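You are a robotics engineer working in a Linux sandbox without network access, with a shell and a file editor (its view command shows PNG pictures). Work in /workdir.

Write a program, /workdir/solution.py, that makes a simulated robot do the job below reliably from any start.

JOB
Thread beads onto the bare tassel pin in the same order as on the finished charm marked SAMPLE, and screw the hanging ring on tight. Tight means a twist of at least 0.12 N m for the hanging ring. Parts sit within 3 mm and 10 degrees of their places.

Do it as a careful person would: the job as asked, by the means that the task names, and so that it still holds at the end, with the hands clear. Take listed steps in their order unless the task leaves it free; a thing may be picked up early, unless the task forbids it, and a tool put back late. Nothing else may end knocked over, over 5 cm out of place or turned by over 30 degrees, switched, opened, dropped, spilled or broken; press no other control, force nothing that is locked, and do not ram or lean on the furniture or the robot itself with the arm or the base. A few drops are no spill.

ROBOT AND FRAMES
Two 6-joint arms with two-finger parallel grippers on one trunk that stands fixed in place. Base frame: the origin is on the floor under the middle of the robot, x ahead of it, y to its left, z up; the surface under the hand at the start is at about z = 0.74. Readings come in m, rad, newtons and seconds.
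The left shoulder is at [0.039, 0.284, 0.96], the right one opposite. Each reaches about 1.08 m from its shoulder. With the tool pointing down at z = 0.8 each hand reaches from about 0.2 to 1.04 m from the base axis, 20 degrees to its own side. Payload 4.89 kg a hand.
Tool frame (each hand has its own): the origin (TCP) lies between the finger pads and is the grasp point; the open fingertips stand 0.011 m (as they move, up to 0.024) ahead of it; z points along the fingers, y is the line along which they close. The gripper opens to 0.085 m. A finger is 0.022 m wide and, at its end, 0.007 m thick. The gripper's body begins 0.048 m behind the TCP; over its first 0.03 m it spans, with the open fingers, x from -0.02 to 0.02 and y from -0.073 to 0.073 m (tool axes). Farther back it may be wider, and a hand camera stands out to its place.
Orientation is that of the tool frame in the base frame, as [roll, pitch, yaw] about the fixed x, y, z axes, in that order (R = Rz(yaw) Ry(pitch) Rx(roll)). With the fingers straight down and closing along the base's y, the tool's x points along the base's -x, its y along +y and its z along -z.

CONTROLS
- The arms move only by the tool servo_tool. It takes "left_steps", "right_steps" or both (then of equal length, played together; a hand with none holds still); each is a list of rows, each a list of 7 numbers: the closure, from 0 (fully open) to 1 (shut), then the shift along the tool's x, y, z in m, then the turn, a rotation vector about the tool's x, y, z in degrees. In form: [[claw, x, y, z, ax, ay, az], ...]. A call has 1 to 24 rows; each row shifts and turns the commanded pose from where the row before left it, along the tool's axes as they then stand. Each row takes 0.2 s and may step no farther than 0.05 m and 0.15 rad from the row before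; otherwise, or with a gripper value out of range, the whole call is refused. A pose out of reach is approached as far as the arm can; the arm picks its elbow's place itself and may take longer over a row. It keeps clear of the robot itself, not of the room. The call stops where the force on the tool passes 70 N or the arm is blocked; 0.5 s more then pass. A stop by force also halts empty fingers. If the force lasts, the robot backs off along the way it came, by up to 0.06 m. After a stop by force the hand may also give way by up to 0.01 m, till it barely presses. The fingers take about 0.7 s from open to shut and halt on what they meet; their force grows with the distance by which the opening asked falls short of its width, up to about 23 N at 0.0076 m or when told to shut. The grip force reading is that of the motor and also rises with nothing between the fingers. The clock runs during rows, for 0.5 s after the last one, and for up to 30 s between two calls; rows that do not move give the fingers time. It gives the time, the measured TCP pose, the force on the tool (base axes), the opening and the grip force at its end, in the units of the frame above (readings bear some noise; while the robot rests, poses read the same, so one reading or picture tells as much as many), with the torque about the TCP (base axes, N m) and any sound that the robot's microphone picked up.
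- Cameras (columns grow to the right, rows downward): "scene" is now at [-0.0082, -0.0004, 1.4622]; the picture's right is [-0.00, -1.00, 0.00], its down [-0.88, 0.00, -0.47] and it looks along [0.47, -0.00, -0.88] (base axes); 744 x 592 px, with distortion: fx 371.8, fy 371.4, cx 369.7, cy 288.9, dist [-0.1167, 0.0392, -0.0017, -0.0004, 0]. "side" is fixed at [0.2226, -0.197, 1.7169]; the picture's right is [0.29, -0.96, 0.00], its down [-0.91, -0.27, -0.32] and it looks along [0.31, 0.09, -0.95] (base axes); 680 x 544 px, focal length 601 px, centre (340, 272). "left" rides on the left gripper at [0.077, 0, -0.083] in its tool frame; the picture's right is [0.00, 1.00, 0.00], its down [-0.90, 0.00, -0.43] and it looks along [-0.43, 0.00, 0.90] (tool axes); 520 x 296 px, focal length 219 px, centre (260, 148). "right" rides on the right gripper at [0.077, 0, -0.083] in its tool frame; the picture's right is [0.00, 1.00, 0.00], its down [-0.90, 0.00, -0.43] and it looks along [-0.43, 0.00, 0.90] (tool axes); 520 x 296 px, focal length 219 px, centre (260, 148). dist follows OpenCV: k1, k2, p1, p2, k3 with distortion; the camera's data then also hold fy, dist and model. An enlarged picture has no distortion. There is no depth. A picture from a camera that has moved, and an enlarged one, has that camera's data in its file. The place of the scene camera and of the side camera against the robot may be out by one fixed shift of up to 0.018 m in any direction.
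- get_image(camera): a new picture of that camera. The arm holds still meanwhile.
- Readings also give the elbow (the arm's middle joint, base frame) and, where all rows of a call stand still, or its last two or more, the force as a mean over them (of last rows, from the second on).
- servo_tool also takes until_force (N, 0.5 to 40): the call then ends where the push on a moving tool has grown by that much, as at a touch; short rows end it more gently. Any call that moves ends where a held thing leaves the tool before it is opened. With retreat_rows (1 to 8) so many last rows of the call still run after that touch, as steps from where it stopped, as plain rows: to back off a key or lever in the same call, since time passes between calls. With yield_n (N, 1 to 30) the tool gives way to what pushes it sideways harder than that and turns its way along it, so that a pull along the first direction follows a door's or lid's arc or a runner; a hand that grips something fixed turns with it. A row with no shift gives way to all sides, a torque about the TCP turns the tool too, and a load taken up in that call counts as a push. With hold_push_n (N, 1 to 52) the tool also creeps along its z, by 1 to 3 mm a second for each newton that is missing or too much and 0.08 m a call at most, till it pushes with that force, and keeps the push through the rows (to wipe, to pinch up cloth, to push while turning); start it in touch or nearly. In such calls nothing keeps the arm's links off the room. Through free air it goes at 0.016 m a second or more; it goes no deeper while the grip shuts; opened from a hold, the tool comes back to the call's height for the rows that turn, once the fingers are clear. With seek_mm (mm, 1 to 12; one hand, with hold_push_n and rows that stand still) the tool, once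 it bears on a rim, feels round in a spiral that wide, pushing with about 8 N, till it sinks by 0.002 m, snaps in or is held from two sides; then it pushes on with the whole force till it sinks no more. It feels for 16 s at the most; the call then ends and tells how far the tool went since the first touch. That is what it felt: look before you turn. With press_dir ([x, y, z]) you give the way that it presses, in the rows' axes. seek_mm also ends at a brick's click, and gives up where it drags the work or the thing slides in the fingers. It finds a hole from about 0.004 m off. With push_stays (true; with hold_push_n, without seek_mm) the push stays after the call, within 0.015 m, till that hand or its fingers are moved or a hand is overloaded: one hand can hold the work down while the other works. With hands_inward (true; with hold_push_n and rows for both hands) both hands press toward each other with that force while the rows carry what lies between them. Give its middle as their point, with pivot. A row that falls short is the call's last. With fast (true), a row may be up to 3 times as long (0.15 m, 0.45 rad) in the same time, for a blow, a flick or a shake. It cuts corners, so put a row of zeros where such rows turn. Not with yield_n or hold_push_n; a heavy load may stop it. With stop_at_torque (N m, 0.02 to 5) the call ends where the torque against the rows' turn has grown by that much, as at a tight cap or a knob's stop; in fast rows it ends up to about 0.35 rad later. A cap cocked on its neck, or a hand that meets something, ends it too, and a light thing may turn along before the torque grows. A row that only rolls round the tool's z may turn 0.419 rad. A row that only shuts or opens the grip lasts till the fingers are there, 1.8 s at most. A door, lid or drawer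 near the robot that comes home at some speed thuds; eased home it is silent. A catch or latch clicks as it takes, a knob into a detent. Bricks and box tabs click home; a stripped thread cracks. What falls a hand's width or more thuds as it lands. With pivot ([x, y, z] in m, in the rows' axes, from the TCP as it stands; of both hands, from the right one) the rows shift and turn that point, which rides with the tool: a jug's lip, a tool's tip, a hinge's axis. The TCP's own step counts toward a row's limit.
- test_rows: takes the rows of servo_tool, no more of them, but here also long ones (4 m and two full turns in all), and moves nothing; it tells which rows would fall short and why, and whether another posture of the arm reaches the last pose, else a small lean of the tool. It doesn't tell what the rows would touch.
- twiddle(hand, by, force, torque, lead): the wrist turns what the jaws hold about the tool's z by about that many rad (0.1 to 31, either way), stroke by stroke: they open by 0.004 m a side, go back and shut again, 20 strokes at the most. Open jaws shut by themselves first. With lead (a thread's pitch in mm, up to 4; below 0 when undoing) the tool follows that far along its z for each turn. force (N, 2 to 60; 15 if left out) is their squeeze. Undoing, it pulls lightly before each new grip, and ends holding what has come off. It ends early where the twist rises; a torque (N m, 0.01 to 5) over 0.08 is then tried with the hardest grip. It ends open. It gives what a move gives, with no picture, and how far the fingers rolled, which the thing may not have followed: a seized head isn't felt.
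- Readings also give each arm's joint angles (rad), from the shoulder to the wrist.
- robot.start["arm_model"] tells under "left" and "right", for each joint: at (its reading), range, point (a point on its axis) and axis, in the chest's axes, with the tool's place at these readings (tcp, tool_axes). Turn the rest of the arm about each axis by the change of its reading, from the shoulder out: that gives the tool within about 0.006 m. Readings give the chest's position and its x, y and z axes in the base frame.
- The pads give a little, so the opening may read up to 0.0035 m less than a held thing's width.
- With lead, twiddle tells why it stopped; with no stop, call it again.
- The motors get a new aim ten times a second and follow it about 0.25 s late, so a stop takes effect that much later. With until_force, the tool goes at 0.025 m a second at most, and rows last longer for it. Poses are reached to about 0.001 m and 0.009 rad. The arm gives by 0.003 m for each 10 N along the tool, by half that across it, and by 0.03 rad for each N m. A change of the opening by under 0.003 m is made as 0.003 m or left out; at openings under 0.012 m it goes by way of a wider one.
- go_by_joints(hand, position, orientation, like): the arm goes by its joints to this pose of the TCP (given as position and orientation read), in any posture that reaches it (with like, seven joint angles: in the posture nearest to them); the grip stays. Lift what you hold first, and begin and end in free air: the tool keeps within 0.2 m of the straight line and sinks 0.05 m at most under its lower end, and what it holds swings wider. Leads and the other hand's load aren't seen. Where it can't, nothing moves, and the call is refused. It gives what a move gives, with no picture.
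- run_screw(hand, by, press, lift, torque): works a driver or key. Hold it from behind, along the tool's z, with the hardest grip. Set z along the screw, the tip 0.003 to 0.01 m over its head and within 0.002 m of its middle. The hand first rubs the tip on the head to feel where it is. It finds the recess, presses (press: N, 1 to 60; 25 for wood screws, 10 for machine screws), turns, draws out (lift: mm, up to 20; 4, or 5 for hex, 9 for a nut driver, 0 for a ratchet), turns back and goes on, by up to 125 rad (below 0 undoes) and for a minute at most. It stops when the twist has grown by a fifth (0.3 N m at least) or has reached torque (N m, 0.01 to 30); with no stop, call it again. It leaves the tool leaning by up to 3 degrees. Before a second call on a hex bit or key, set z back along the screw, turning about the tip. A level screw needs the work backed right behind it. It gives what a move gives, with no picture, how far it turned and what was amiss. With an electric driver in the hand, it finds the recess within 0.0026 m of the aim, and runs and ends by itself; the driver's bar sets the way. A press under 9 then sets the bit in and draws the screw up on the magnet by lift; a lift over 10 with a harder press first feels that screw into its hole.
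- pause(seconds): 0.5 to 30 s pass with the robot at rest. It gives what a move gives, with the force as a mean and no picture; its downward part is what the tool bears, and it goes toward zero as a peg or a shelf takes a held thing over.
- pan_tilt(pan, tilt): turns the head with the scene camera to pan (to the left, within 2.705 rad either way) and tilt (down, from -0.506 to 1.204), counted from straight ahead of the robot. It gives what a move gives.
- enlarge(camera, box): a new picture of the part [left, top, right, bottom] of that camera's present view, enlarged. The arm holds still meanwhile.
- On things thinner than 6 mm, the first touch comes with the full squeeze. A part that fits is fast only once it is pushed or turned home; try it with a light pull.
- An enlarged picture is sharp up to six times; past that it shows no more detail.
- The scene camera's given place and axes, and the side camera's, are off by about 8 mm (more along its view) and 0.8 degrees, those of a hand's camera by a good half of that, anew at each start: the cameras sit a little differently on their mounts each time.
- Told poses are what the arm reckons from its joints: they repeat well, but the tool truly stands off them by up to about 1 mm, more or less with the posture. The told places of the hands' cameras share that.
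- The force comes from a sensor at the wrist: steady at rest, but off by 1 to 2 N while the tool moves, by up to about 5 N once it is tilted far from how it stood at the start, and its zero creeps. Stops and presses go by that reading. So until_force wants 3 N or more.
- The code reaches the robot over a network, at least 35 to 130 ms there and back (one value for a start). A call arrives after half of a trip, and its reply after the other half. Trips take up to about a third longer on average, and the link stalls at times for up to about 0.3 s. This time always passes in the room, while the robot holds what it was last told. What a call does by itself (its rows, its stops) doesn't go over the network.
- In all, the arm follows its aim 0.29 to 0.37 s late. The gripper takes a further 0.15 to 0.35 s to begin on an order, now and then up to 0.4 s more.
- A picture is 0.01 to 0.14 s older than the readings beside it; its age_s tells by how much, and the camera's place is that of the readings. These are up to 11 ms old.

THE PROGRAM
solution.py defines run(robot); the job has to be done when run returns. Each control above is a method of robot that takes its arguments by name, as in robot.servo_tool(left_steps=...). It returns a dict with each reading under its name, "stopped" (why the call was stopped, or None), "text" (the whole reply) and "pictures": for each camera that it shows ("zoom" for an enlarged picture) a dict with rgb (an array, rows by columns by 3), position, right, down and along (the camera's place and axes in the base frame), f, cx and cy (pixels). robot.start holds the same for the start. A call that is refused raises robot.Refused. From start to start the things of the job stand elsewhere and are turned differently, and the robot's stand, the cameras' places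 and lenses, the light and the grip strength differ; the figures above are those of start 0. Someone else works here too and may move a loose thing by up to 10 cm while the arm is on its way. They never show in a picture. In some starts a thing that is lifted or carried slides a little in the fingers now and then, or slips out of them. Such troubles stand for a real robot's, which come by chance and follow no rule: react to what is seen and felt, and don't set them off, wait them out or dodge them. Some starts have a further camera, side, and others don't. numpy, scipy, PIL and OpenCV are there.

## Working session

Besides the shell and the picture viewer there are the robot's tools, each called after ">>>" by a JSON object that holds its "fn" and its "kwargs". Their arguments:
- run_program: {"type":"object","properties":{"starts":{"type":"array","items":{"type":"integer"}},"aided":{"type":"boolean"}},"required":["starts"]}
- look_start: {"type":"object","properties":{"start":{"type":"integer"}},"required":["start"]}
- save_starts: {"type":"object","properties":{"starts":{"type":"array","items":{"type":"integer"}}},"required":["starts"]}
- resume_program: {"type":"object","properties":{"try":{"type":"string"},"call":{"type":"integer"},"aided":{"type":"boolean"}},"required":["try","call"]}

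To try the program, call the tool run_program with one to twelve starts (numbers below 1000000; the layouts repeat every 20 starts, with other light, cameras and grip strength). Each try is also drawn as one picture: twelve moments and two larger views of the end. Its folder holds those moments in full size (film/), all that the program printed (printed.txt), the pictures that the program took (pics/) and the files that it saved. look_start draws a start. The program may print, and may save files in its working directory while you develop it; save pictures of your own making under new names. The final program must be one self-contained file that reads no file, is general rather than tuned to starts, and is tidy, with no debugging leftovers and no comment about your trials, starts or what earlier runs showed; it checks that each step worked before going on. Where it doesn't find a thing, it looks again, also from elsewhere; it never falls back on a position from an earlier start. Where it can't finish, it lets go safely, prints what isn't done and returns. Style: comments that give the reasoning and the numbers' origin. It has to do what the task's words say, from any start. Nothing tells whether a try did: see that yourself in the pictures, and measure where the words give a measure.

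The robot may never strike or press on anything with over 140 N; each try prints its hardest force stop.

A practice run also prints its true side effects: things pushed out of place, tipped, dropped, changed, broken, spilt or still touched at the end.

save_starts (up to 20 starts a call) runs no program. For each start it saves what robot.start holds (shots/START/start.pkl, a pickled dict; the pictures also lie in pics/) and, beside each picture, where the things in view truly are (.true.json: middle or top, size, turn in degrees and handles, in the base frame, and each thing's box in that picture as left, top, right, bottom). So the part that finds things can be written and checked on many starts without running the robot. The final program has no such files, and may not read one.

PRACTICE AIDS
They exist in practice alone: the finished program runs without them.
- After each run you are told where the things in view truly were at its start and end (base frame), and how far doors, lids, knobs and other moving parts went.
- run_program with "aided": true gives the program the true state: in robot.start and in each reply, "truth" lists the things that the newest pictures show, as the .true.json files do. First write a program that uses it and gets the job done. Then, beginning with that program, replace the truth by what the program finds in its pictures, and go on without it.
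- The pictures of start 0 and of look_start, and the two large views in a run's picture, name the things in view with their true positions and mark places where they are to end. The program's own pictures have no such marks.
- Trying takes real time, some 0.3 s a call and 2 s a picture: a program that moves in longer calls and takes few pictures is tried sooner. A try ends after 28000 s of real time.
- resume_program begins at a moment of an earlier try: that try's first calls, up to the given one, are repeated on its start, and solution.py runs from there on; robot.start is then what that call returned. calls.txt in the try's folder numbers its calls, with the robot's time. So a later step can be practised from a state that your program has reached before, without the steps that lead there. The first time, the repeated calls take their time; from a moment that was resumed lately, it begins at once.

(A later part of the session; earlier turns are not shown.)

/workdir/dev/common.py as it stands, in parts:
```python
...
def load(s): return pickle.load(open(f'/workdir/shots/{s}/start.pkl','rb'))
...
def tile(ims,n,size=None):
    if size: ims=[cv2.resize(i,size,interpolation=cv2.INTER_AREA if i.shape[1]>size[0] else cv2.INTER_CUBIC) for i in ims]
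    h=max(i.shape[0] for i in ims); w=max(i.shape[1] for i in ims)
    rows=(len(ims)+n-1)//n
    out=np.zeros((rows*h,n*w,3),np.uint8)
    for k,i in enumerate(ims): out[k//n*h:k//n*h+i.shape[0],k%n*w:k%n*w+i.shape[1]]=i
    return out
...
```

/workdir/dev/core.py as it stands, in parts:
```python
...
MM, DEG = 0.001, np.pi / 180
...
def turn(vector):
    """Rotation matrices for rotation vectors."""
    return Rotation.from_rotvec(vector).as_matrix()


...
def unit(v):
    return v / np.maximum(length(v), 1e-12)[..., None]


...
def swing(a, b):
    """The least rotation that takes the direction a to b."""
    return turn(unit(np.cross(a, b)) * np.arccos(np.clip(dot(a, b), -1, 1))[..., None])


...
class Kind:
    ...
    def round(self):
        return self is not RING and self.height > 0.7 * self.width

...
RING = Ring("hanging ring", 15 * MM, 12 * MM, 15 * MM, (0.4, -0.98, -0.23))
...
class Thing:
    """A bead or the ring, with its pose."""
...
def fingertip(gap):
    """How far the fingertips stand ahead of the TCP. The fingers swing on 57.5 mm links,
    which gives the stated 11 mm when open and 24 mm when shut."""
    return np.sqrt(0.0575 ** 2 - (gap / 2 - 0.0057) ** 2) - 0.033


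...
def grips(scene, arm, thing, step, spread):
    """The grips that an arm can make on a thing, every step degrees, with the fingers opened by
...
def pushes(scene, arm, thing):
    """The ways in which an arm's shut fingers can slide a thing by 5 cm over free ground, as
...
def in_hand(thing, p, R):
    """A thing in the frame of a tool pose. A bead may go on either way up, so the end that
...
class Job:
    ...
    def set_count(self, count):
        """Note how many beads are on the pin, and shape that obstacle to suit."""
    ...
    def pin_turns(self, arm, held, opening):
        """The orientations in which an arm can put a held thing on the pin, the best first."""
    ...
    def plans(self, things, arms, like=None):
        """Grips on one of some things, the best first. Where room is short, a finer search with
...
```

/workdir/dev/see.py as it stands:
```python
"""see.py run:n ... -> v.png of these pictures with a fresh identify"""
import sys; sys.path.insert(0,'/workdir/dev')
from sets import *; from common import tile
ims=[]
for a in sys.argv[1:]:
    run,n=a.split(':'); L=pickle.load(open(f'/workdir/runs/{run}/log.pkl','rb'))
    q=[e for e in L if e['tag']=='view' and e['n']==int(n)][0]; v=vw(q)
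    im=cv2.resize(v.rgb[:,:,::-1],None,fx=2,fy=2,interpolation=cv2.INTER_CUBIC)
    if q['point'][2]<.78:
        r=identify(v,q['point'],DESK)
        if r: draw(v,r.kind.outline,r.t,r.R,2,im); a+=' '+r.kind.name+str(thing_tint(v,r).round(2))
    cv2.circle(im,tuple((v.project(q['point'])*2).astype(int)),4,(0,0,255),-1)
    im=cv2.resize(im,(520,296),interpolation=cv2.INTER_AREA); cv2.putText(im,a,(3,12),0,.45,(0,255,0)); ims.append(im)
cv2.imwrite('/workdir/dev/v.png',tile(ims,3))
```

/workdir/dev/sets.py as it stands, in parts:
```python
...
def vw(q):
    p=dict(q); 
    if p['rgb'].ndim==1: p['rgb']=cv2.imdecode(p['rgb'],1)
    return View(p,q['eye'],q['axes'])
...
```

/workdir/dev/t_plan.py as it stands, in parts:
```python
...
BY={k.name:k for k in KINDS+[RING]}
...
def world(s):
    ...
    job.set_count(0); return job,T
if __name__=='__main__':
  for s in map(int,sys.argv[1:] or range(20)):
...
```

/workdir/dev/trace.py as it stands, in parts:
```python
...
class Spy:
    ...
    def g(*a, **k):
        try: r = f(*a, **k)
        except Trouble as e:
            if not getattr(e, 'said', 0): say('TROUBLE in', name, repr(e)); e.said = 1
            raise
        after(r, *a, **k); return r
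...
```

>>> {"fn": "run_program", "kwargs": {"starts": [137,125,129,136], "aided": true}}

```text
start 137: the program ran to its end; ended at 758 s after 598 calls; force stops 0; side effects: none; picture: runs/027_start137/film.png
truly, at the start (base frame, m): gold spacer bead middle [0.545, 0.002, 0.744], turned 8.0 degrees; red barrel bead middle [0.462, -0.435, 0.749], turned -115.0 degrees; long amber bead middle [0.563, -0.468, 0.755], turned 71.0 degrees; black disc bead middle [0.588, -0.007, 0.744], turned -154.0 degrees; rose quartz bead middle [0.795, -0.216, 0.75], turned -41.0 degrees; white disc bead middle [0.528, -0.152, 0.744], turned 35.0 degrees; green jade bead middle [0.5, 0.026, 0.747], turned -87.0 degrees; gold spacer bead middle [0.497, -0.102, 0.744], turned -59.0 degrees; hanging ring middle [0.714, -0.079, 0.757], turned 155.0 degrees; finished charm middle [0.698, 0.06, 0.885], turned -90.0 degrees; blue barrel bead middle [0.534, -0.302, 0.755], turned 90.0 degrees; tassel pin middle [0.638, -0.11, 0.871], turned -90.0 degrees; paper clip box middle [0.578, 0.29, 0.76], turned -86.0 degrees; staple box middle [0.483, 0.29, 0.759], turned -95.0 degrees; purple amethyst bead middle [0.596, -0.366, 0.756], turned 90.0 degrees; rubber band tin middle [0.673, 0.29, 0.761], turned -93.0 degrees
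truly, at the end (base frame, m): gold spacer bead middle [0.545, 0.002, 0.744], turned 8.0 degrees; red barrel bead middle [0.462, -0.435, 0.749], turned -115.0 degrees; long amber bead middle [0.563, -0.468, 0.755], turned 71.0 degrees; black disc bead middle [0.588, -0.007, 0.744], turned -154.0 degrees; rose quartz bead middle [0.795, -0.216, 0.75], turned -41.0 degrees; white disc bead middle [0.528, -0.152, 0.744], turned 35.0 degrees; green jade bead middle [0.5, 0.026, 0.747], turned -87.0 degrees; gold spacer bead middle [0.489, -0.102, 0.744], turned -63.0 degrees; hanging ring middle [0.161, -0.05, 0.063], turned -97.0 degrees
The sample, from the bottom: gold spacer, red barrel, long amber, black disc, rose quartz, white disc, green jade, gold spacer
han [tilt 0 lean 20 gap 15] OK off [0.0, -1.0] z -0.5 tilt 1
han [tilt 76 lean 0 gap 18 D] <not lined up> [tilt 75 lean 0 gap 15 D] OK off [1.0, 1.0] z 1.5 tilt 2
han <no grip reaches the hanging ring> <no grip reaches the hanging ring> [tilt 75 lean 60 gap 15 D] <not lined up> <no grip reaches the hanging ring> <no grip reaches the hanging ring> HOPELESS no hanging ring was found on the desk
Not done: putting the ring on; screwing the ring tight.
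calls 598 pics 315 real 1096 sim 758

start 125: the program ran to its end; ended at 1716 s after 1269 calls; force stops 0; side effects: none; picture: runs/027_start125/film.png
truly, at the start (base frame, m): gold spacer bead middle [0.515, -0.056, 0.744], turned -137.0 degrees; red barrel bead middle [0.699, -0.245, 0.749], turned -111.0 degrees; long amber bead middle [0.661, -0.02, 0.755], turned -19.0 degrees; black disc bead middle [0.503, -0.252, 0.75], turned -115.0 degrees; rose quartz bead middle [0.598, -0.248, 0.756], turned 35.0 degrees; white disc bead middle [0.416, -0.072, 0.744], turned -111.0 degrees; green jade bead middle [0.558, 0.155, 0.747], turned -130.0 degrees; gold spacer bead middle [0.521, 0.053, 0.744], turned -41.0 degrees; hanging ring middle [0.552, -0.228, 0.763], turned -51.0 degrees; finished charm middle [0.648, 0.11, 0.885], turned -90.0 degrees; purple amethyst bead middle [0.53, -0.329, 0.756], turned 94.0 degrees; rubber band tin middle [0.623, 0.34, 0.761], turned -93.0 degrees; blue barrel bead middle [0.464, -0.27, 0.755], turned 94.0 degrees; bead board middle [0.528, -0.268, 0.743], turned -86.0 degrees; paper clip box middle [0.528, 0.34, 0.76], turned -86.0 degrees; tassel pin middle [0.588, -0.06, 0.871], turned -90.0 degrees
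truly, at the end (base frame, m): gold spacer bead middle [0.493, -0.001, 0.744], turned -136.0 degrees; red barrel bead middle [0.699, -0.245, 0.749], turned -111.0 degrees; long amber bead middle [0.661, -0.02, 0.755], turned -19.0 degrees; black disc bead middle [0.503, -0.252, 0.75], turned -115.0 degrees; rose quartz bead middle [0.587, -0.265, 0.756], turned 2.0 degrees; white disc bead middle [0.416, -0.072, 0.744], turned -111.0 degrees; green jade bead middle [0.558, 0.155, 0.747], turned -130.0 degrees; gold spacer bead middle [0.521, 0.053, 0.744], turned -41.0 degrees; hanging ring middle [0.64, -0.231, 0.746], turned 146.0 degrees
The sample, from the bottom: gold spacer, red barrel, long amber, black disc, rose quartz, white disc, green jade, gold spacer
han [tilt 0 lean 0 gap 15] OK off [0.0, 1.0] z -0.5 tilt 1
han [tilt 76 lean 0 gap 18 D] <not lined up> [tilt 76 lean 0 gap 18 D] <not lined up> [tilt 75 lean 0 gap 18 D] <not lined up> [tilt 76 lean 0 gap 19 D] <not lined up> <the hanging ring was not seen> [tilt 75 lean 10 gap 15 D] <not lined up> [tilt 75 lean 10 gap 15 D] <not lined up> [tilt 76 lean 10 gap 15 D] <not lined up>
han [tilt 76 lean 30 gap 15 D] <not lined up> [tilt 76 lean 20 gap 15 D] <not lined up> [tilt 76 lean 20 gap 15 D] <not lined up> [tilt 77 lean 30 gap 15 D] <not lined up> [tilt 76 lean 40 gap 15 D] <not lined up> [tilt 77 lean 10 gap 15 D] <not lined up> [tilt 75 lean 50 gap 15 D] <not lined up> [tilt 73 lean 10 gap 15 D] <not lined up>
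han [tilt 76 lean 30 gap 15 D] <not lined up> [tilt 76 lean 20 gap 15 D] <not lined up> [tilt 76 lean 20 gap 15 D] <not lined up> [tilt 76 lean 40 gap 15 D] <not lined up> [tilt 74 lean 10 gap 18 D] <not lined up> [tilt 76 lean 50 gap 15 D] OK off [-1.0, 3.0] z 2.5 tilt 0
han [tilt 76 lean 27 gap 15 D] <not lined up> <the hanging ring was not seen> <the hanging ring was not seen> [tilt 73 lean 10 gap 15 D] <not lined up> [tilt 74 lean 10 gap 15 D] <not lined up> [tilt 75 lean 50 gap 15 D] <not lined up> [tilt 76 lean 40 gap 15 D] <not lined up> [tilt 75 lean 20 gap 15 D] <not lined up>
han [tilt 76 lean 50 gap 15 D] OK off [0.0, 1.0] z 2.5 tilt 0
han <no grip reaches the hanging ring> <no grip reaches the hanging ring> <no grip reaches the hanging ring> <no grip reaches the hanging ring> <no grip reaches the hanging ring> <no grip reaches the hanging ring> <no grip reaches the hanging ring> <no grip reaches the hanging ring>
Not done: putting the ring on; screwing the ring tight.
calls 1269 pics 596 real 2001 sim 1716

start 129: the program ran to its end; ended at 1365 s after 865 calls; force stops 0; side effects: none; picture: runs/027_start129/film.png
truly, at the start (base frame, m): gold spacer bead middle [0.45, 0.014, 0.744], turned -100.0 degrees; red barrel bead middle [0.703, -0.145, 0.749], turned 101.0 degrees; long amber bead middle [0.518, -0.4, 0.755], turned -173.0 degrees; black disc bead middle [0.688, 0.002, 0.744], turned -2.0 degrees; rose quartz bead middle [0.675, -0.088, 0.75], turned 36.0 degrees; white disc bead middle [0.551, 0.056, 0.744], turned -87.0 degrees; green jade bead middle [0.393, -0.211, 0.747], turned 121.0 degrees; gold spacer bead middle [0.521, -0.019, 0.744], turned 17.0 degrees; hanging ring middle [0.725, -0.322, 0.757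], turned 100.0 degrees; finished charm middle [0.648, 0.11, 0.885], turned -90.0 degrees; tassel pin middle [0.588, -0.06, 0.871], turned -90.0 degrees; purple amethyst bead middle [0.546, -0.316, 0.756], turned 90.0 degrees; blue barrel bead middle [0.484, -0.252, 0.755], turned 90.0 degrees; bead board middle [0.548, -0.255, 0.743], turned -90.0 degrees
truly, at the end (base frame, m): gold spacer bead middle [0.45, 0.014, 0.744], turned -100.0 degrees; red barrel bead middle [0.703, -0.145, 0.749], turned 101.0 degrees; long amber bead middle [0.518, -0.4, 0.755], turned -173.0 degrees; black disc bead middle [0.688, 0.002, 0.744], turned -2.0 degrees; rose quartz bead middle [0.675, -0.088, 0.75], turned 36.0 degrees; white disc bead middle [0.551, 0.056, 0.744], turned -87.0 degrees; green jade bead middle [0.383, -0.215, 0.747], turned 156.0 degrees; gold spacer bead middle [0.521, -0.019, 0.744], turned 17.0 degrees; hanging ring middle [0.516, -0.352, 0.749], turned -46.0 degrees
The sample, from the bottom: gold spacer, red barrel, long amber, black disc, rose quartz, white disc, green jade, gold spacer
han [tilt 0 lean 0 gap 15] OK off [0.0, 0.0] z 0.5 tilt 1
han [tilt 75 lean 0 gap 15 D] <not lined up> [tilt 75 lean 0 gap 18 D] <not lined up> [tilt 75 lean 0 gap 18 D] <not lined up> [tilt 75 lean 10 gap 15 D] <not lined up> [tilt 74 lean 10 gap 15 D] <not lined up> [tilt 75 lean 10 gap 15 D] <not lined up> [tilt 76 lean 10 gap 15 D] <not lined up> [tilt 74 lean 10 gap 15 D] <not lined up>
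han [tilt 77 lean 30 gap 15 D] <not lined up> [tilt 77 lean 30 gap 15 D] <not lined up> [tilt 77 lean 10 gap 15 D] <not lined up> [tilt 76 lean 30 gap 15 D] <not lined up> [tilt 75 lean 40 gap 15 D] <not lined up> [tilt 74 lean 10 gap 15 D] <not lined up> [tilt 76 lean 10 gap 15 D] <not lined up> [tilt 76 lean 30 gap 15 D] <not lined up>
han [tilt 76 lean 50 gap 15 D] OK off [1.0, 0.0] z -0.5 tilt 3
han [tilt 76 lean 0 gap 15 D] <not lined up> [tilt 74 lean 0 gap 15 D] <not lined up> [tilt 74 lean 0 gap 15 D] <not lined up> [tilt 74 lean 10 gap 15 D] <not lined up> [tilt 77 lean 10 gap 15 D] <not lined up> [tilt 76 lean 50 gap 15 D] OK off [1.0, 1.0] z -0.5 tilt 2
han [tilt 75 lean 0 gap 18 D] <not lined up> [tilt 76 lean 0 gap 15 D] <not lined up> [tilt 73 lean 10 gap 18 D] <not lined up> [tilt 74 lean 30 gap 15 D] <not lined up> [tilt 76 lean 10 gap 15 D] <not lined up> [tilt 82 lean 10 gap 15] OK off [1.0, 0.0] z -0.5 tilt 0
han [tilt 74 lean 0 gap 18 D] <not lined up> <the hanging ring was not seen> [tilt 76 lean 30 gap 15 D] <not lined up> [tilt 76 lean 10 gap 15 D] <not lined up> [tilt 76 lean 40 gap 15 D] <not lined up> [tilt 72 lean 10 gap 15 D] <not lined up> [tilt 82 lean 40 gap 15 D] <not lined up> [tilt 82 lean 10 gap 15] OK off [3.0, -1.0] z 0.5 tilt 0
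Not done: putting the ring on; screwing the ring tight.
calls 865 pics 234 real 1458 sim 1365

start 136: the program ran to its end; ended at 710 s after 670 calls; force stops 0; side effects: none; picture: runs/027_start136/film.png
truly, at the start (base frame, m): gold spacer bead middle [0.466, -0.104, 0.744], turned -93.0 degrees; red barrel bead middle [0.624, -0.136, 0.749], turned -52.0 degrees; long amber bead middle [0.658, -0.058, 0.755], turned -76.0 degrees; black disc bead middle [0.354, -0.175, 0.744], turned -69.0 degrees; rose quartz bead middle [0.384, -0.112, 0.75], turned -149.0 degrees; white disc bead middle [0.629, -0.005, 0.744], turned -116.0 degrees; green jade bead middle [0.466, 0.103, 0.747], turned 91.0 degrees; gold spacer bead middle [0.429, -0.056, 0.744], turned 55.0 degrees; hanging ring middle [0.429, 0.211, 0.757], turned -149.0 degrees; finished charm middle [0.598, 0.11, 0.885], turned -90.0 degrees; rubber band tin middle [0.573, 0.34, 0.761], turned -93.0 degrees; tassel pin middle [0.538, -0.06, 0.871], turned -90.0 degrees; purple amethyst bead middle [0.496, -0.316, 0.756], turned 90.0 degrees; paper clip box middle [0.478, 0.34, 0.76], turned -86.0 degrees; bead board middle [0.498, -0.255, 0.743], turned -90.0 degrees; blue barrel bead middle [0.434, -0.252, 0.755], turned 90.0 degrees
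truly, at the end (base frame, m): gold spacer bead middle [0.466, -0.104, 0.744], turned -93.0 degrees; red barrel bead middle [0.624, -0.136, 0.749], turned -52.0 degrees; long amber bead middle [0.658, -0.058, 0.755], turned -76.0 degrees; black disc bead middle [0.354, -0.175, 0.744], turned -69.0 degrees; rose quartz bead middle [0.384, -0.112, 0.75], turned -149.0 degrees; white disc bead middle [0.629, -0.005, 0.744], turned -116.0 degrees; green jade bead middle [0.466, 0.103, 0.747], turned 91.0 degrees; gold spacer bead middle [0.429, -0.056, 0.744], turned 55.0 degrees; hanging ring middle [0.504, -0.114, 0.746], turned 73.0 degrees
The sample, from the bottom: gold spacer, red barrel, long amber, black disc, rose quartz, white disc, green jade, gold spacer
han [tilt 0 lean 0 gap 15] OK off [0.0, 0.0] z 0.5 tilt 1
han <no grip reaches the hanging ring> <no grip reaches the hanging ring> <no grip reaches the hanging ring> <no grip reaches the hanging ring> <no grip reaches the hanging ring> <no grip reaches the hanging ring> <no grip reaches the hanging ring> <no grip reaches the hanging ring>
han <no grip reaches the hanging ring> <no grip reaches the hanging ring> <no grip reaches the hanging ring> <no grip reaches the hanging ring> <no grip reaches the hanging ring> <no grip reaches the hanging ring> <no grip reaches the hanging ring> <no grip reaches the hanging ring>
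han <no grip reaches the hanging ring> <no grip reaches the hanging ring> <no grip reaches the hanging ring> <no grip reaches the hanging ring> <no grip reaches the hanging ring> <no grip reaches the hanging ring> <no grip reaches the hanging ring> <no grip reaches the hanging ring>
han <no grip reaches the hanging ring> <no grip reaches the hanging ring> <no grip reaches the hanging ring> <no grip reaches the hanging ring> <no grip reaches the hanging ring> <no grip reaches the hanging ring> <no grip reaches the hanging ring> <no grip reaches the hanging ring>
han <no grip reaches the hanging ring> <no grip reaches the hanging ring> <no grip reaches the hanging ring> <no grip reaches the hanging ring> <no grip reaches the hanging ring> <no grip reaches the hanging ring> <no grip reaches the hanging ring> <no grip reaches the hanging ring>
han <no grip reaches the hanging ring> <no grip reaches the hanging ring> <no grip reaches the hanging ring> <no grip reaches the hanging ring> <no grip reaches the hanging ring> <no grip reaches the hanging ring> <no grip reaches the hanging ring> <no grip reaches the hanging ring>
Not done: putting the ring on; screwing the ring tight.
calls 670 pics 496 real 1193 sim 710
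```

```bash
cd /workdir/dev && cat > /tmp/lr.py <<'E'
import sys; sys.path.insert(0,'/workdir/dev')
from t_plan import *
for s in (16,5,17,1,3):
    job,T=world(s); sc=job.scene; job.set_count(8); print('layout',s,job.tip.round(2))
    for arm in sc.arms:
        row=''
        for cam in (1,-1):
          for lean in (40,50,60,70,80,90,100):
            # ring high up in the pads: no pads-below limit
            a=turn(cam*lean*DEG*Y)@-Z
            held=Thing(RING,np.array([0,0,.02])-.008*a,swing(Z,a)); row+=f'{len(job.pin_turns(arm,held,.033)):3d}'
          row+='  |'
        print('  ',arm.name[0],row, 'axis x sign',(turn(40*DEG*Y)@-Z).round(2))
E
python /tmp/lr.py; grep -v "identify None" ../runs/027_start136/trace.txt | awk '/DRILL drop/{f=1} f' | head -14 | cut -c1-170;  grep -v "identify None" ../runs/027_start125/trace.txt | tail -12 | cut -c1-170
```

```text
layout 16 [ 0.54 -0.06  0.98]
   l  17 12  8  6  6  5  0  | 15 11  7  4  2  0  0  | axis x sign [-0.64  0.   -0.77]
   r  21 15 12  8  5  4  0  | 18 14  9  6  1  0  0  | axis x sign [-0.64  0.   -0.77]
layout 5 [ 0.59 -0.06  0.98]
   l  16 10  8  6  6  4  0  | 13 11  7  3  1  0  0  | axis x sign [-0.64  0.   -0.77]
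   r  21 15 11  8  5  5  0  | 18 12  9  6  1  0  0  | axis x sign [-0.64  0.   -0.77]
layout 17 [ 0.64 -0.11  0.98]
   l  14 10  8  6  6  5  0  | 13 11  7  3  1  0  0  | axis x sign [-0.64  0.   -0.77]
   r  20 14 12  9  5  4  0  | 20 13 11  6  1  0  0  | axis x sign [-0.64  0.   -0.77]
layout 1 [ 0.69 -0.06  0.98]
   l  13 11  8  7  6  5  0  | 12 12  7  4  2  0  0  | axis x sign [-0.64  0.   -0.77]
   r  17 14 12  8  6  5  0  | 14 11 10  6  2  0  0  | axis x sign [-0.64  0.   -0.77]
layout 3 [0.81 0.3  0.98]
   l  14 10  7  7  5  5  0  | 12 11  6  4  0  0  0  | axis x sign [-0.64  0.   -0.77]
   r   0  5  5  5  5  3  0  |  0  3  3  2  1  0  0  | axis x sign [-0.64  0.   -0.77]
[65 t=57] DRILL drop [497.3, -166.6, 966.1]
[66 t=58] SOUND heard: thud
[66 t=58] fingers 27.0 26.7 z 965.9 F [-0.5  0.3  0.7] Tz -0.02
[66 t=58] DRILL han [tilt 0 lean 0 gap 15] OK off [0.0, 0.0] z 0.5 tilt 1
[70 t=60] identify hanging ring [504.0, -114.0, 750.0] tilt 88/93 err [0.1, -0.5, 0.9]
[70 t=60] TROUBLE in reach_for Trouble('no grip reaches the hanging ring where it lay')
[74 t=65] identify green jade [466.0, 100.0, 750.0] tilt 0/0 err [0.8, -1.0, 0.1]
[75 t=65] identify blue barrel [432.0, -254.0, 750.0] tilt 0/0 err [0.3, -0.5, -0.0]
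[76 t=65] identify hanging ring [504.0, -114.0, 750.0] tilt 85/93 err [-0.6, -0.2, 0.3]
[77 t=65] identify gold spacer [466.0, -104.0, 750.0] tilt 0/0 err [0.5, -0.1, 0.5]
[78 t=65] identify rose quartz [382.0, -112.0, 750.0] tilt 0/0 err [0.0, 0.3, 0.0]
[79 t=65] identify gold spacer [430.0, -56.0, 750.0] tilt 0/0 err [-0.2, 0.2, 0.5]
[79 t=65] TROUBLE in reach_for Trouble('no grip reaches the hanging ring where it lay')
[83 t=72] identify green jade [466.0, 102.0, 750.0] tilt 0/0 err [0.6, -0.4, -0.0]
[1253 t=1699] identify red barrel [698.0, -244.0, 750.0] tilt 0/0 err [0.3, -0.1, -0.0]
[1254 t=1699] identify purple amethyst [528.0, -330.0, 750.0] tilt 0/0 err [-0.3, 0.2, 0.0]
[1255 t=1699] identify hanging ring [638.0, -236.0, 750.0] tilt 83/98 err [-0.1, -0.1, 0.8]
[1256 t=1699] identify rose quartz [586.0, -264.0, 750.0] tilt 0/0 err [-0.5, 0.3, 0.1]
[1257 t=1699] TROUBLE in reach_for Trouble('no grip reaches the hanging ring where it lay')
[1261 t=1705] identify long amber [660.0, -22.0, 750.0] tilt 0/0 err [0.8, 1.6, 0.0]
[1262 t=1705] identify red barrel [698.0, -244.0, 750.0] tilt 0/0 err [0.7, 0.6, -0.0]
[1263 t=1705] identify purple amethyst [526.0, -330.0, 750.0] tilt 0/0 err [0.1, 1.0, 0.0]
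[1264 t=1705] identify hanging ring [638.0, -236.0, 750.0] tilt 83/98 err [0.3, 0.6, 0.8]
[1265 t=1705] identify rose quartz [586.0, -264.0, 750.0] tilt 0/0 err [-0.0, 1.0, 0.1]
[1267 t=1705] TROUBLE in reach_for Trouble('no grip reaches the hanging ring where it lay')
[1267 t=1705] DRILL han <no grip reaches the hanging ring> <no grip reaches the hanging ring> <no grip reaches the hanging ring> <no grip reaches the hanging ring> <no gr
```

```bash
cd /workdir/dev && python see.py 027_start136:70 027_start136:76 027_start125:1255 027_start125:1264; grep -v "identify None" ../runs/027_start137/trace.txt | awk '/DRILL drop/{f++} f>=2' | grep -v "identify [bgwrlp]" | head -50 | cut -c1-170; grep -c "NO ROUTE\|UNABLE" ../runs/027_start136/trace.txt ../runs/027_start125/trace.txt
```

```text
[114 t=133] DRILL drop [597.0, -394.4, 933.9]
[115 t=134] SOUND heard: thud
[115 t=134] fingers 33.0 33.1 z 933.9 F [1.9 0.3 2.2] Tz -0.09
[115 t=134] DRILL han [tilt 76 lean 0 gap 18 D] <not lined up> [tilt 75 lean 0 gap 15 D] OK off [1.0, 1.0] z 1.5 tilt 2
[120 t=144] identify hanging ring [606.0, -418.0, 750.0] tilt 76/104 err [0.5, 0.8, 0.1]
[123 t=144] TROUBLE in reach_for Trouble('no grip reaches the hanging ring where it lay')
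[130 t=150] identify hanging ring [604.0, -418.0, 750.0] tilt 77/104 err [-0.4, 0.4, 0.2]
[132 t=150] TROUBLE in reach_for Trouble('no grip reaches the hanging ring where it lay')
[139 t=157] identify hanging ring [604.0, -418.0, 750.0] tilt 77/104 err [0.5, 0.9, 0.1]
[142 t=170] fingers 0 0.0 z 1067.8 F [0.3 0.3 1.5] Tz -0.03
[147 t=184] STOP stopped in row 14 (right hand): the force on the tool changed by as much as was asked; the commanded pose now 
[156 t=189] identify hanging ring [610.0, -422.0, 750.0] tilt 76/104 err [1.7, -1.0, -0.0]
[158 t=195] fingers 28.0 28.1 z 1067.8 F [0.8 0.4 0.6] Tz -0.04
[163 t=204] identify hanging ring [605.9, -423.3, 746.5] tilt 76/104 err [1.6, 0.7, -0.2]
[163 t=204] fingers 28.0 28.1 z 808.0 F [-0.8 -0.3  0.1] Tz 0.01
[169 t=214] identify hanging ring [605.8, -421.6, 746.4] tilt 75/104 err [0.2, -0.2, -0.3]
[169 t=214] == grip hanging ring right lean 60 way 1.0 open 7.0 [-8.8, -0.0, 13.4] [-0.1, 1.0, 1.1, -1.0, -0.3, -0.2]
[169 t=214] fingers 28.0 28.1 z 807.8 F [-0.7 -1.6 -1.9] Tz -0.13
[174 t=225] fingers 0 14.8 z 761.5 F [ 0.8 -2.7 -0.7] Tz -0.23
[175 t=225] held hanging ring [-7.3, -0.0, 13.2] moved [0.4, 0.1, 0.7] turned [ 0.1  1.5 -0.2] 0.63
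[175 t=225]    inspect True tilt 77/104 err [-0.7, 0.5, 0.0]
[176 t=227] PIN NOT SIGHTED
[176 t=227] PIN NOT SIGHTED
[176 t=227] PIN NOT SIGHTED
[176 t=227] PIN NOT SIGHTED
[177 t=228] fingers 0 14.8 z 807.3 F [-0.3 -2.7 -2.1] Tz -0.29
[186 t=247] STOP stopped in row 14 (right hand): the force on the tool changed by as much as was asked; the commanded pose now 
[187 t=249] fingers 28.0 27.7 z 764.3 F [ 0.3 -1.3  1.9] Tz 0.04
[188 t=250] set down [516.4, -115.0, 809.1]
[189 t=252] fingers 33.0 32.4 z 1368.6 F [-0.4 -0.6 -0.5] Tz 0.02
[197 t=262] identify hanging ring [520.1, -98.9, 749.3] tilt 77/104 err [-0.9, -0.5, -0.0]
[197 t=262] TROUBLE in reach_for Trouble('no grip reaches the hanging ring where it lay')
[205 t=272] identify hanging ring [516.0, -102.0, 750.0] tilt 77/104 err [-0.3, -0.9, 0.1]
[206 t=272] TROUBLE in reach_for Trouble('no grip reaches the hanging ring where it lay')
[214 t=281] identify hanging ring [516.0, -104.0, 750.0] tilt 77/104 err [-1.0, -0.4, 0.2]
[216 t=301] fingers 0 0.0 z 1074.9 F [ 0.3  0.  -0.8] Tz 0.03
[225 t=323] SOUND heard: thud
[515 t=639] NO ROUTE right [737.1, -309.2, 1019.0] [522.2, -338.6, 1031.7]
[596 t=753] TROUBLE in reach_for Hopeless('no hanging ring was found on the desk')
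../runs/027_start136/trace.txt:1
../runs/027_start125/trace.txt:1
```

View /workdir/dev/v.png

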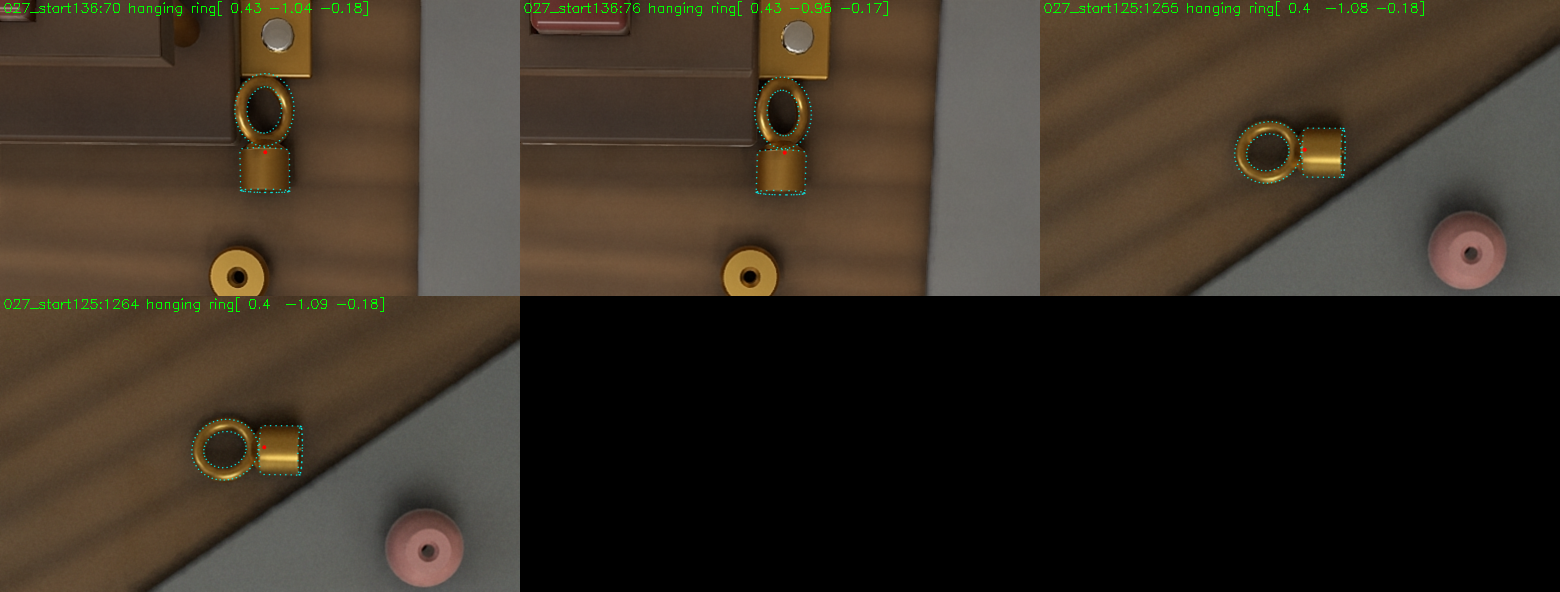

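```bash
cd /workdir/dev && cat > t_case.py <<'E'
"""t_case.py RUN n: rebuild the world with the thing identified at call n"""
import sys; sys.path.insert(0,'/workdir/dev')
from t_plan import *
def rebuild(run,n):
    s=int(run.split('start')[1])%20; job,T=world(s); sc=job.scene
    L=pickle.load(open(f'/workdir/runs/{run}/log.pkl','rb')); e=[e for e in L if e['tag']=='thing' and e['n']==n][-1]
    kind=BY[e['kind']]; th=Thing(kind,e['t'],e['R']); sc.things=[t for t in sc.things if t.kind is not kind]+[th]
    job.set_count(8 if kind is RING else job.order.index(kind)); return job,th
def report(job,th):
    sc=job.scene; P=list(job.plans([th],sc.arms)); pu=[p for a in sc.arms for p in pushes(sc,a,th)]
    print('plans',len(P),'direct',sum(not g.detour for g in P),'pushes',len(pu),[(g.arm.name[0],round(np.degrees(np.arccos(-g.R[2,2]))),round(g.hold*1e3,1),g.detour) for g in P[:4]])
if __name__=='__main__':
    for a in sys.argv[1:]:
        run,n=a.split(':'); print(a,end=' '); report(*rebuild(run,int(n)))
E
python t_case.py 027_start136:76 027_start125:1264 027_start137:130 027_start137:205; grep "identify hang" ../runs/027_start129/trace.txt | sed -n 4,12p;  grep -v "identify" ../runs/027_start125/trace.txt | tail -22 | cut -c1-150
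```

```text
027_start136:76 plans 0 direct 0 pushes 0 []
027_start125:1264 plans 204 direct 0 pushes 4709 [('r', 10, np.float64(4.9), True), ('r', 0, np.float64(6.0), True), ('l', 0, np.float64(6.0), True), ('r', 0, np.float64(6.0), True)]
027_start137:130 plans 0 direct 0 pushes 2660 []
027_start137:205 plans 0 direct 0 pushes 3107 []
[82 t=74] identify hanging ring [696.5, -294.0, 746.4] tilt 75/104 err [-0.4, -1.0, -0.4]
[101 t=105] identify hanging ring [462.4, -52.8, 748.3] tilt 75/104 err [0.4, -1.7, -0.3]
[106 t=110] identify hanging ring [458.8, -53.5, 746.3] tilt 75/104 err [0.5, -1.9, -0.3]
[128 t=148] identify hanging ring [462.7, -52.7, 746.3] tilt 75/104 err [0.8, -0.5, -0.3]
[148 t=181] identify hanging ring [463.7, -52.5, 746.2] tilt 75/104 err [-1.0, 0.8, -0.2]
[166 t=209] identify hanging ring [459.5, -58.3, 746.0] tilt 74/104 err [-0.8, 1.1, -0.4]
[186 t=243] identify hanging ring [461.1, -58.4, 746.2] tilt 75/104 err [1.1, 1.2, -0.3]
[209 t=284] identify hanging ring [460.3, -58.1, 746.2] tilt 76/104 err [0.8, -1.3, -0.1]
[228 t=317] identify hanging ring [460.7, -58.1, 746.3] tilt 74/104 err [-0.9, -0.9, -0.4]
[672 t=1074] held hanging ring [2.0, -0.1, 25.0] moved [-0.2, -0.1, 0.1] turned [-0.6 -0.5 -0.9] 0.62
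[672 t=1074]    inspect True tilt 1/0 err [1.7, -1.2, -3.2]
[673 t=1077] NO ROUTE left [574.4, -45.7, 1049.2] [501.1, -157.2, 907.0]
[675 t=1079] DRILL drop [603.1, -204.8, 936.5]
[676 t=1080] SOUND heard: thud
[676 t=1080] fingers 33.0 32.7 z 936.4 F [-1.2 -1.3 -0.4] Tz 0.18
[676 t=1080] DRILL han [tilt 76 lean 50 gap 15 D] OK off [0.0, 1.0] z 2.5 tilt 0
[941 t=1338] TROUBLE in reach_for Trouble('no grip reaches the hanging ring where it lay')
[952 t=1346] TROUBLE in reach_for Trouble('no grip reaches the hanging ring where it lay')
[972 t=1378] fingers 0 0.0 z 1077.3 F [ 0.5 -0.3 -0.4] Tz -0.01
[976 t=1386] STOP stopped in row 3 (right hand): the force on the tool changed by as much as was asked; the commanded pose now l
[987 t=1392] TROUBLE in reach_for Trouble('no grip reaches the hanging ring where it lay')
[1199 t=1619] TROUBLE in reach_for Trouble('no grip reaches the hanging ring where it lay')
[1208 t=1630] fingers 0 0.0 z 1076.8 F [ 1.  -1.6  0. ] Tz 0.0
[1212 t=1656] STOP stopped in row 14 (right hand): the force on the tool changed by as much as was asked; the commanded pose now 
[1223 t=1661] TROUBLE in reach_for Trouble('no grip reaches the hanging ring where it lay')
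[1233 t=1668] TROUBLE in reach_for Trouble('no grip reaches the hanging ring where it lay')
[1243 t=1675] fingers 0 0.0 z 1077.4 F [ 1.1 -0.6 -0.5] Tz -0.02
[1247 t=1695] STOP stopped in row 5 (right hand): the force on the tool changed by as much as was asked; the commanded pose now l
[1257 t=1699] TROUBLE in reach_for Trouble('no grip reaches the hanging ring where it lay')
[1267 t=1705] TROUBLE in reach_for Trouble('no grip reaches the hanging ring where it lay')
[1267 t=1705] DRILL han <no grip reaches the hanging ring> <no grip reaches the hanging ring> <no grip reaches the hanging ring> <no grip reaches the 
```

```bash
cd /workdir/dev && cat > /tmp/c2.py <<'E'
import sys; sys.path.insert(0,'/workdir/dev')
from t_case import *
job,th=rebuild('027_start129',209); sc=job.scene; print(th.t.round(3),th.R[:,2].round(2))
for arm in sc.arms:
  for g in grips(sc,arm,th,15,.012):
    h=in_hand(th,g.p,g.R); corners=np.array([(x,0,fingertip(g.opening)) for x in (-.011,.011)])
    below=((h.t-corners)@h.R[:,2]).max()-.006
    job.set_count(0); n0=len(job.pin_turns(arm,h,g.opening)); job.set_count(8)
    print(arm.name[0],'theta',round(np.degrees(np.arcsin(-g.R[:,2]@unit(th.R[:,2]*(1,1,0))))),'cam',np.sign(h.R[0,2]),'hold',round(g.hold*1e3,1),'below',round(below*1e3,1),'ways',n0,len(job.pin_turns(arm,h,g.opening)),'cost',round(g.cost,1),(h.t*1e3).round(1))
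E
python /tmp/c2.py
```

```text
[ 0.469 -0.06   0.749] [-0.97  0.06 -0.24]
l theta 10 cam -1.0 hold 4.9 below 7.6 ways 0 0 cost 1.5 [-3.  -0.  18.1]
l theta 20 cam -1.0 hold 4.8 below 8.3 ways 6 0 cost 2.4 [-3.  -0.  19.7]
l theta 30 cam -1.0 hold 4.8 below 8.5 ways 6 0 cost 3.9 [-3.1 -0.  20.2]
l theta 40 cam -1.0 hold 4.1 below 7.7 ways 8 0 cost 5.5 [-3.3 -0.  21.4]
l theta 50 cam -1.0 hold 4.1 below 6.7 ways 10 0 cost 7.1 [-3.6 -0.  21.9]
l theta 50 cam 1.0 hold 4.1 below 6.7 ways 10 0 cost 3.6 [ 3.6  0.  21.9]
l theta 40 cam 1.0 hold 4.1 below 7.7 ways 6 0 cost 3.1 [ 3.3  0.  21.4]
l theta 30 cam 1.0 hold 4.8 below 8.5 ways 3 0 cost 2.5 [ 3.1  0.  20.2]
l theta 20 cam 1.0 hold 4.8 below 8.3 ways 1 0 cost 2.0 [ 3.   0.  19.7]
l theta 10 cam 1.0 hold 4.9 below 7.6 ways 0 0 cost 1.7 [ 3.   0.  18.1]
l theta 0 cam 1.0 hold 6.0 below 0.5 ways 0 0 cost 2.0 [-2.9  0.  17.6]
l theta -10 cam 1.0 hold 4.9 below -6.5 ways 0 0 cost 3.2 [-8.7  0.  17.1]
r theta 10 cam -1.0 hold 4.9 below 7.6 ways 0 0 cost 1.5 [-3.  -0.  18.1]
r theta 20 cam -1.0 hold 4.8 below 8.3 ways 5 0 cost 2.4 [-3.  -0.  19.7]
r theta 30 cam -1.0 hold 4.8 below 8.5 ways 8 0 cost 3.9 [-3.1 -0.  20.2]
r theta 40 cam -1.0 hold 4.1 below 7.7 ways 11 0 cost 5.5 [-3.3 -0.  21.4]
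r theta 50 cam -1.0 hold 4.1 below 6.7 ways 15 0 cost 7.1 [-3.6 -0.  21.9]
r theta 50 cam 1.0 hold 4.1 below 6.7 ways 12 0 cost 3.6 [ 3.6  0.  21.9]
r theta 40 cam 1.0 hold 4.1 below 7.7 ways 9 0 cost 3.1 [ 3.3  0.  21.4]
r theta 30 cam 1.0 hold 4.8 below 8.5 ways 6 0 cost 2.5 [ 3.1  0.  20.2]
r theta 20 cam 1.0 hold 4.8 below 8.3 ways 1 0 cost 2.0 [ 3.   0.  19.7]
r theta 10 cam 1.0 hold 4.9 below 7.6 ways 0 0 cost 1.7 [ 3.   0.  18.1]
r theta 0 cam 1.0 hold 6.0 below 0.5 ways 0 0 cost 1.9 [-2.9  0.  17.6]
r theta -10 cam 1.0 hold 4.9 below -6.5 ways 0 0 cost 3.2 [-8.7  0.  17.1]
```

```bash
cd /workdir/runs/027_start137 && sed -n 214,229p calls.txt | cut -c1-220; cd /workdir/dev; cat > /tmp/n.py <<'E'
import sys; sys.path.insert(0,'/workdir/dev')
from sets import *; from common import tile
L=pickle.load(open('/workdir/runs/027_start137/log.pkl','rb')); ims=[]
for e in L:
    if e['tag']=='view' and 196<=e['n']<=232:
        r=[t for t in e['truth'] if 'ring' in t['name']]; print(e['n'],e['hand'],e['p'].round(3),round(e['gap'],3),r and r[0]['centre'])
        if e['n'] in (197,214,226,227,228,229): 
            im=cv2.resize(vw(e).rgb[:,:,::-1],(520,296)); cv2.putText(im,str(e['n']),(3,12),0,.45,(0,255,0)); ims.append(im)
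cv2.imwrite('v.png',tile(ims,3))
E
python /tmp/n.py
```

```text
214 284.6 s enlarge
215 285.8 s enlarge
216 300.9 s servo_tool
217 301.0 s test_rows
218 306.5 s servo_tool
219 308.3 s servo_tool
220 312.2 s servo_tool
221 317.8 s servo_tool
222 318.7 s servo_tool
223 320.4 s servo_tool
224 320.8 s test_rows
225 322.9 s servo_tool
226 323.0 s enlarge
227 323.1 s enlarge
228 324.3 s enlarge
229 324.6 s enlarge
196 left [ 0.524 -0.083  0.811] 0.032 [0.52, -0.097, 0.746]
197 left [ 0.524 -0.083  0.811] 0.032 [0.52, -0.097, 0.746]
200 left [ 0.521 -0.054  1.075] 0.032 [0.52, -0.097, 0.746]
201 left [ 0.521 -0.054  1.075] 0.032 [0.52, -0.097, 0.746]
202 left [ 0.521 -0.054  1.075] 0.032 [0.52, -0.097, 0.746]
203 left [ 0.521 -0.054  1.075] 0.032 [0.52, -0.097, 0.746]
204 left [ 0.521 -0.054  1.075] 0.032 [0.52, -0.097, 0.746]
205 left [ 0.521 -0.054  1.075] 0.032 [0.52, -0.097, 0.746]
206 left [ 0.521 -0.054  1.075] 0.032 [0.52, -0.097, 0.746]
209 left [ 0.52  -0.053  1.075] 0.032 [0.52, -0.097, 0.746]
210 left [ 0.52  -0.053  1.075] 0.032 [0.52, -0.097, 0.746]
211 left [ 0.52  -0.053  1.075] 0.032 [0.52, -0.097, 0.746]
212 left [ 0.52  -0.053  1.075] 0.032 [0.52, -0.097, 0.746]
213 left [ 0.52  -0.053  1.075] 0.032 [0.52, -0.097, 0.746]
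214 left [ 0.52  -0.053  1.075] 0.032 [0.52, -0.097, 0.746]
215 left [ 0.52  -0.053  1.075] 0.032 [0.52, -0.097, 0.746]
226 left [ 0.48  -0.064  1.074] 0.0 [0.457, -0.081, 0.774]
227 left [ 0.48  -0.064  1.074] 0.0 [0.391, -0.086, 0.744]
228 left [ 0.48  -0.064  1.074] 0.0 [0.161, -0.05, 0.063]
229 left [ 0.48  -0.064  1.074] 0.0 [0.161, -0.05, 0.063]
230 left [ 0.48  -0.064  1.074] 0.0 [0.161, -0.05, 0.063]
231 left [ 0.48  -0.064  1.074] 0.0 [0.161, -0.05, 0.063]
232 left [ 0.48  -0.064  1.074] 0.0 [0.161, -0.05, 0.063]
```

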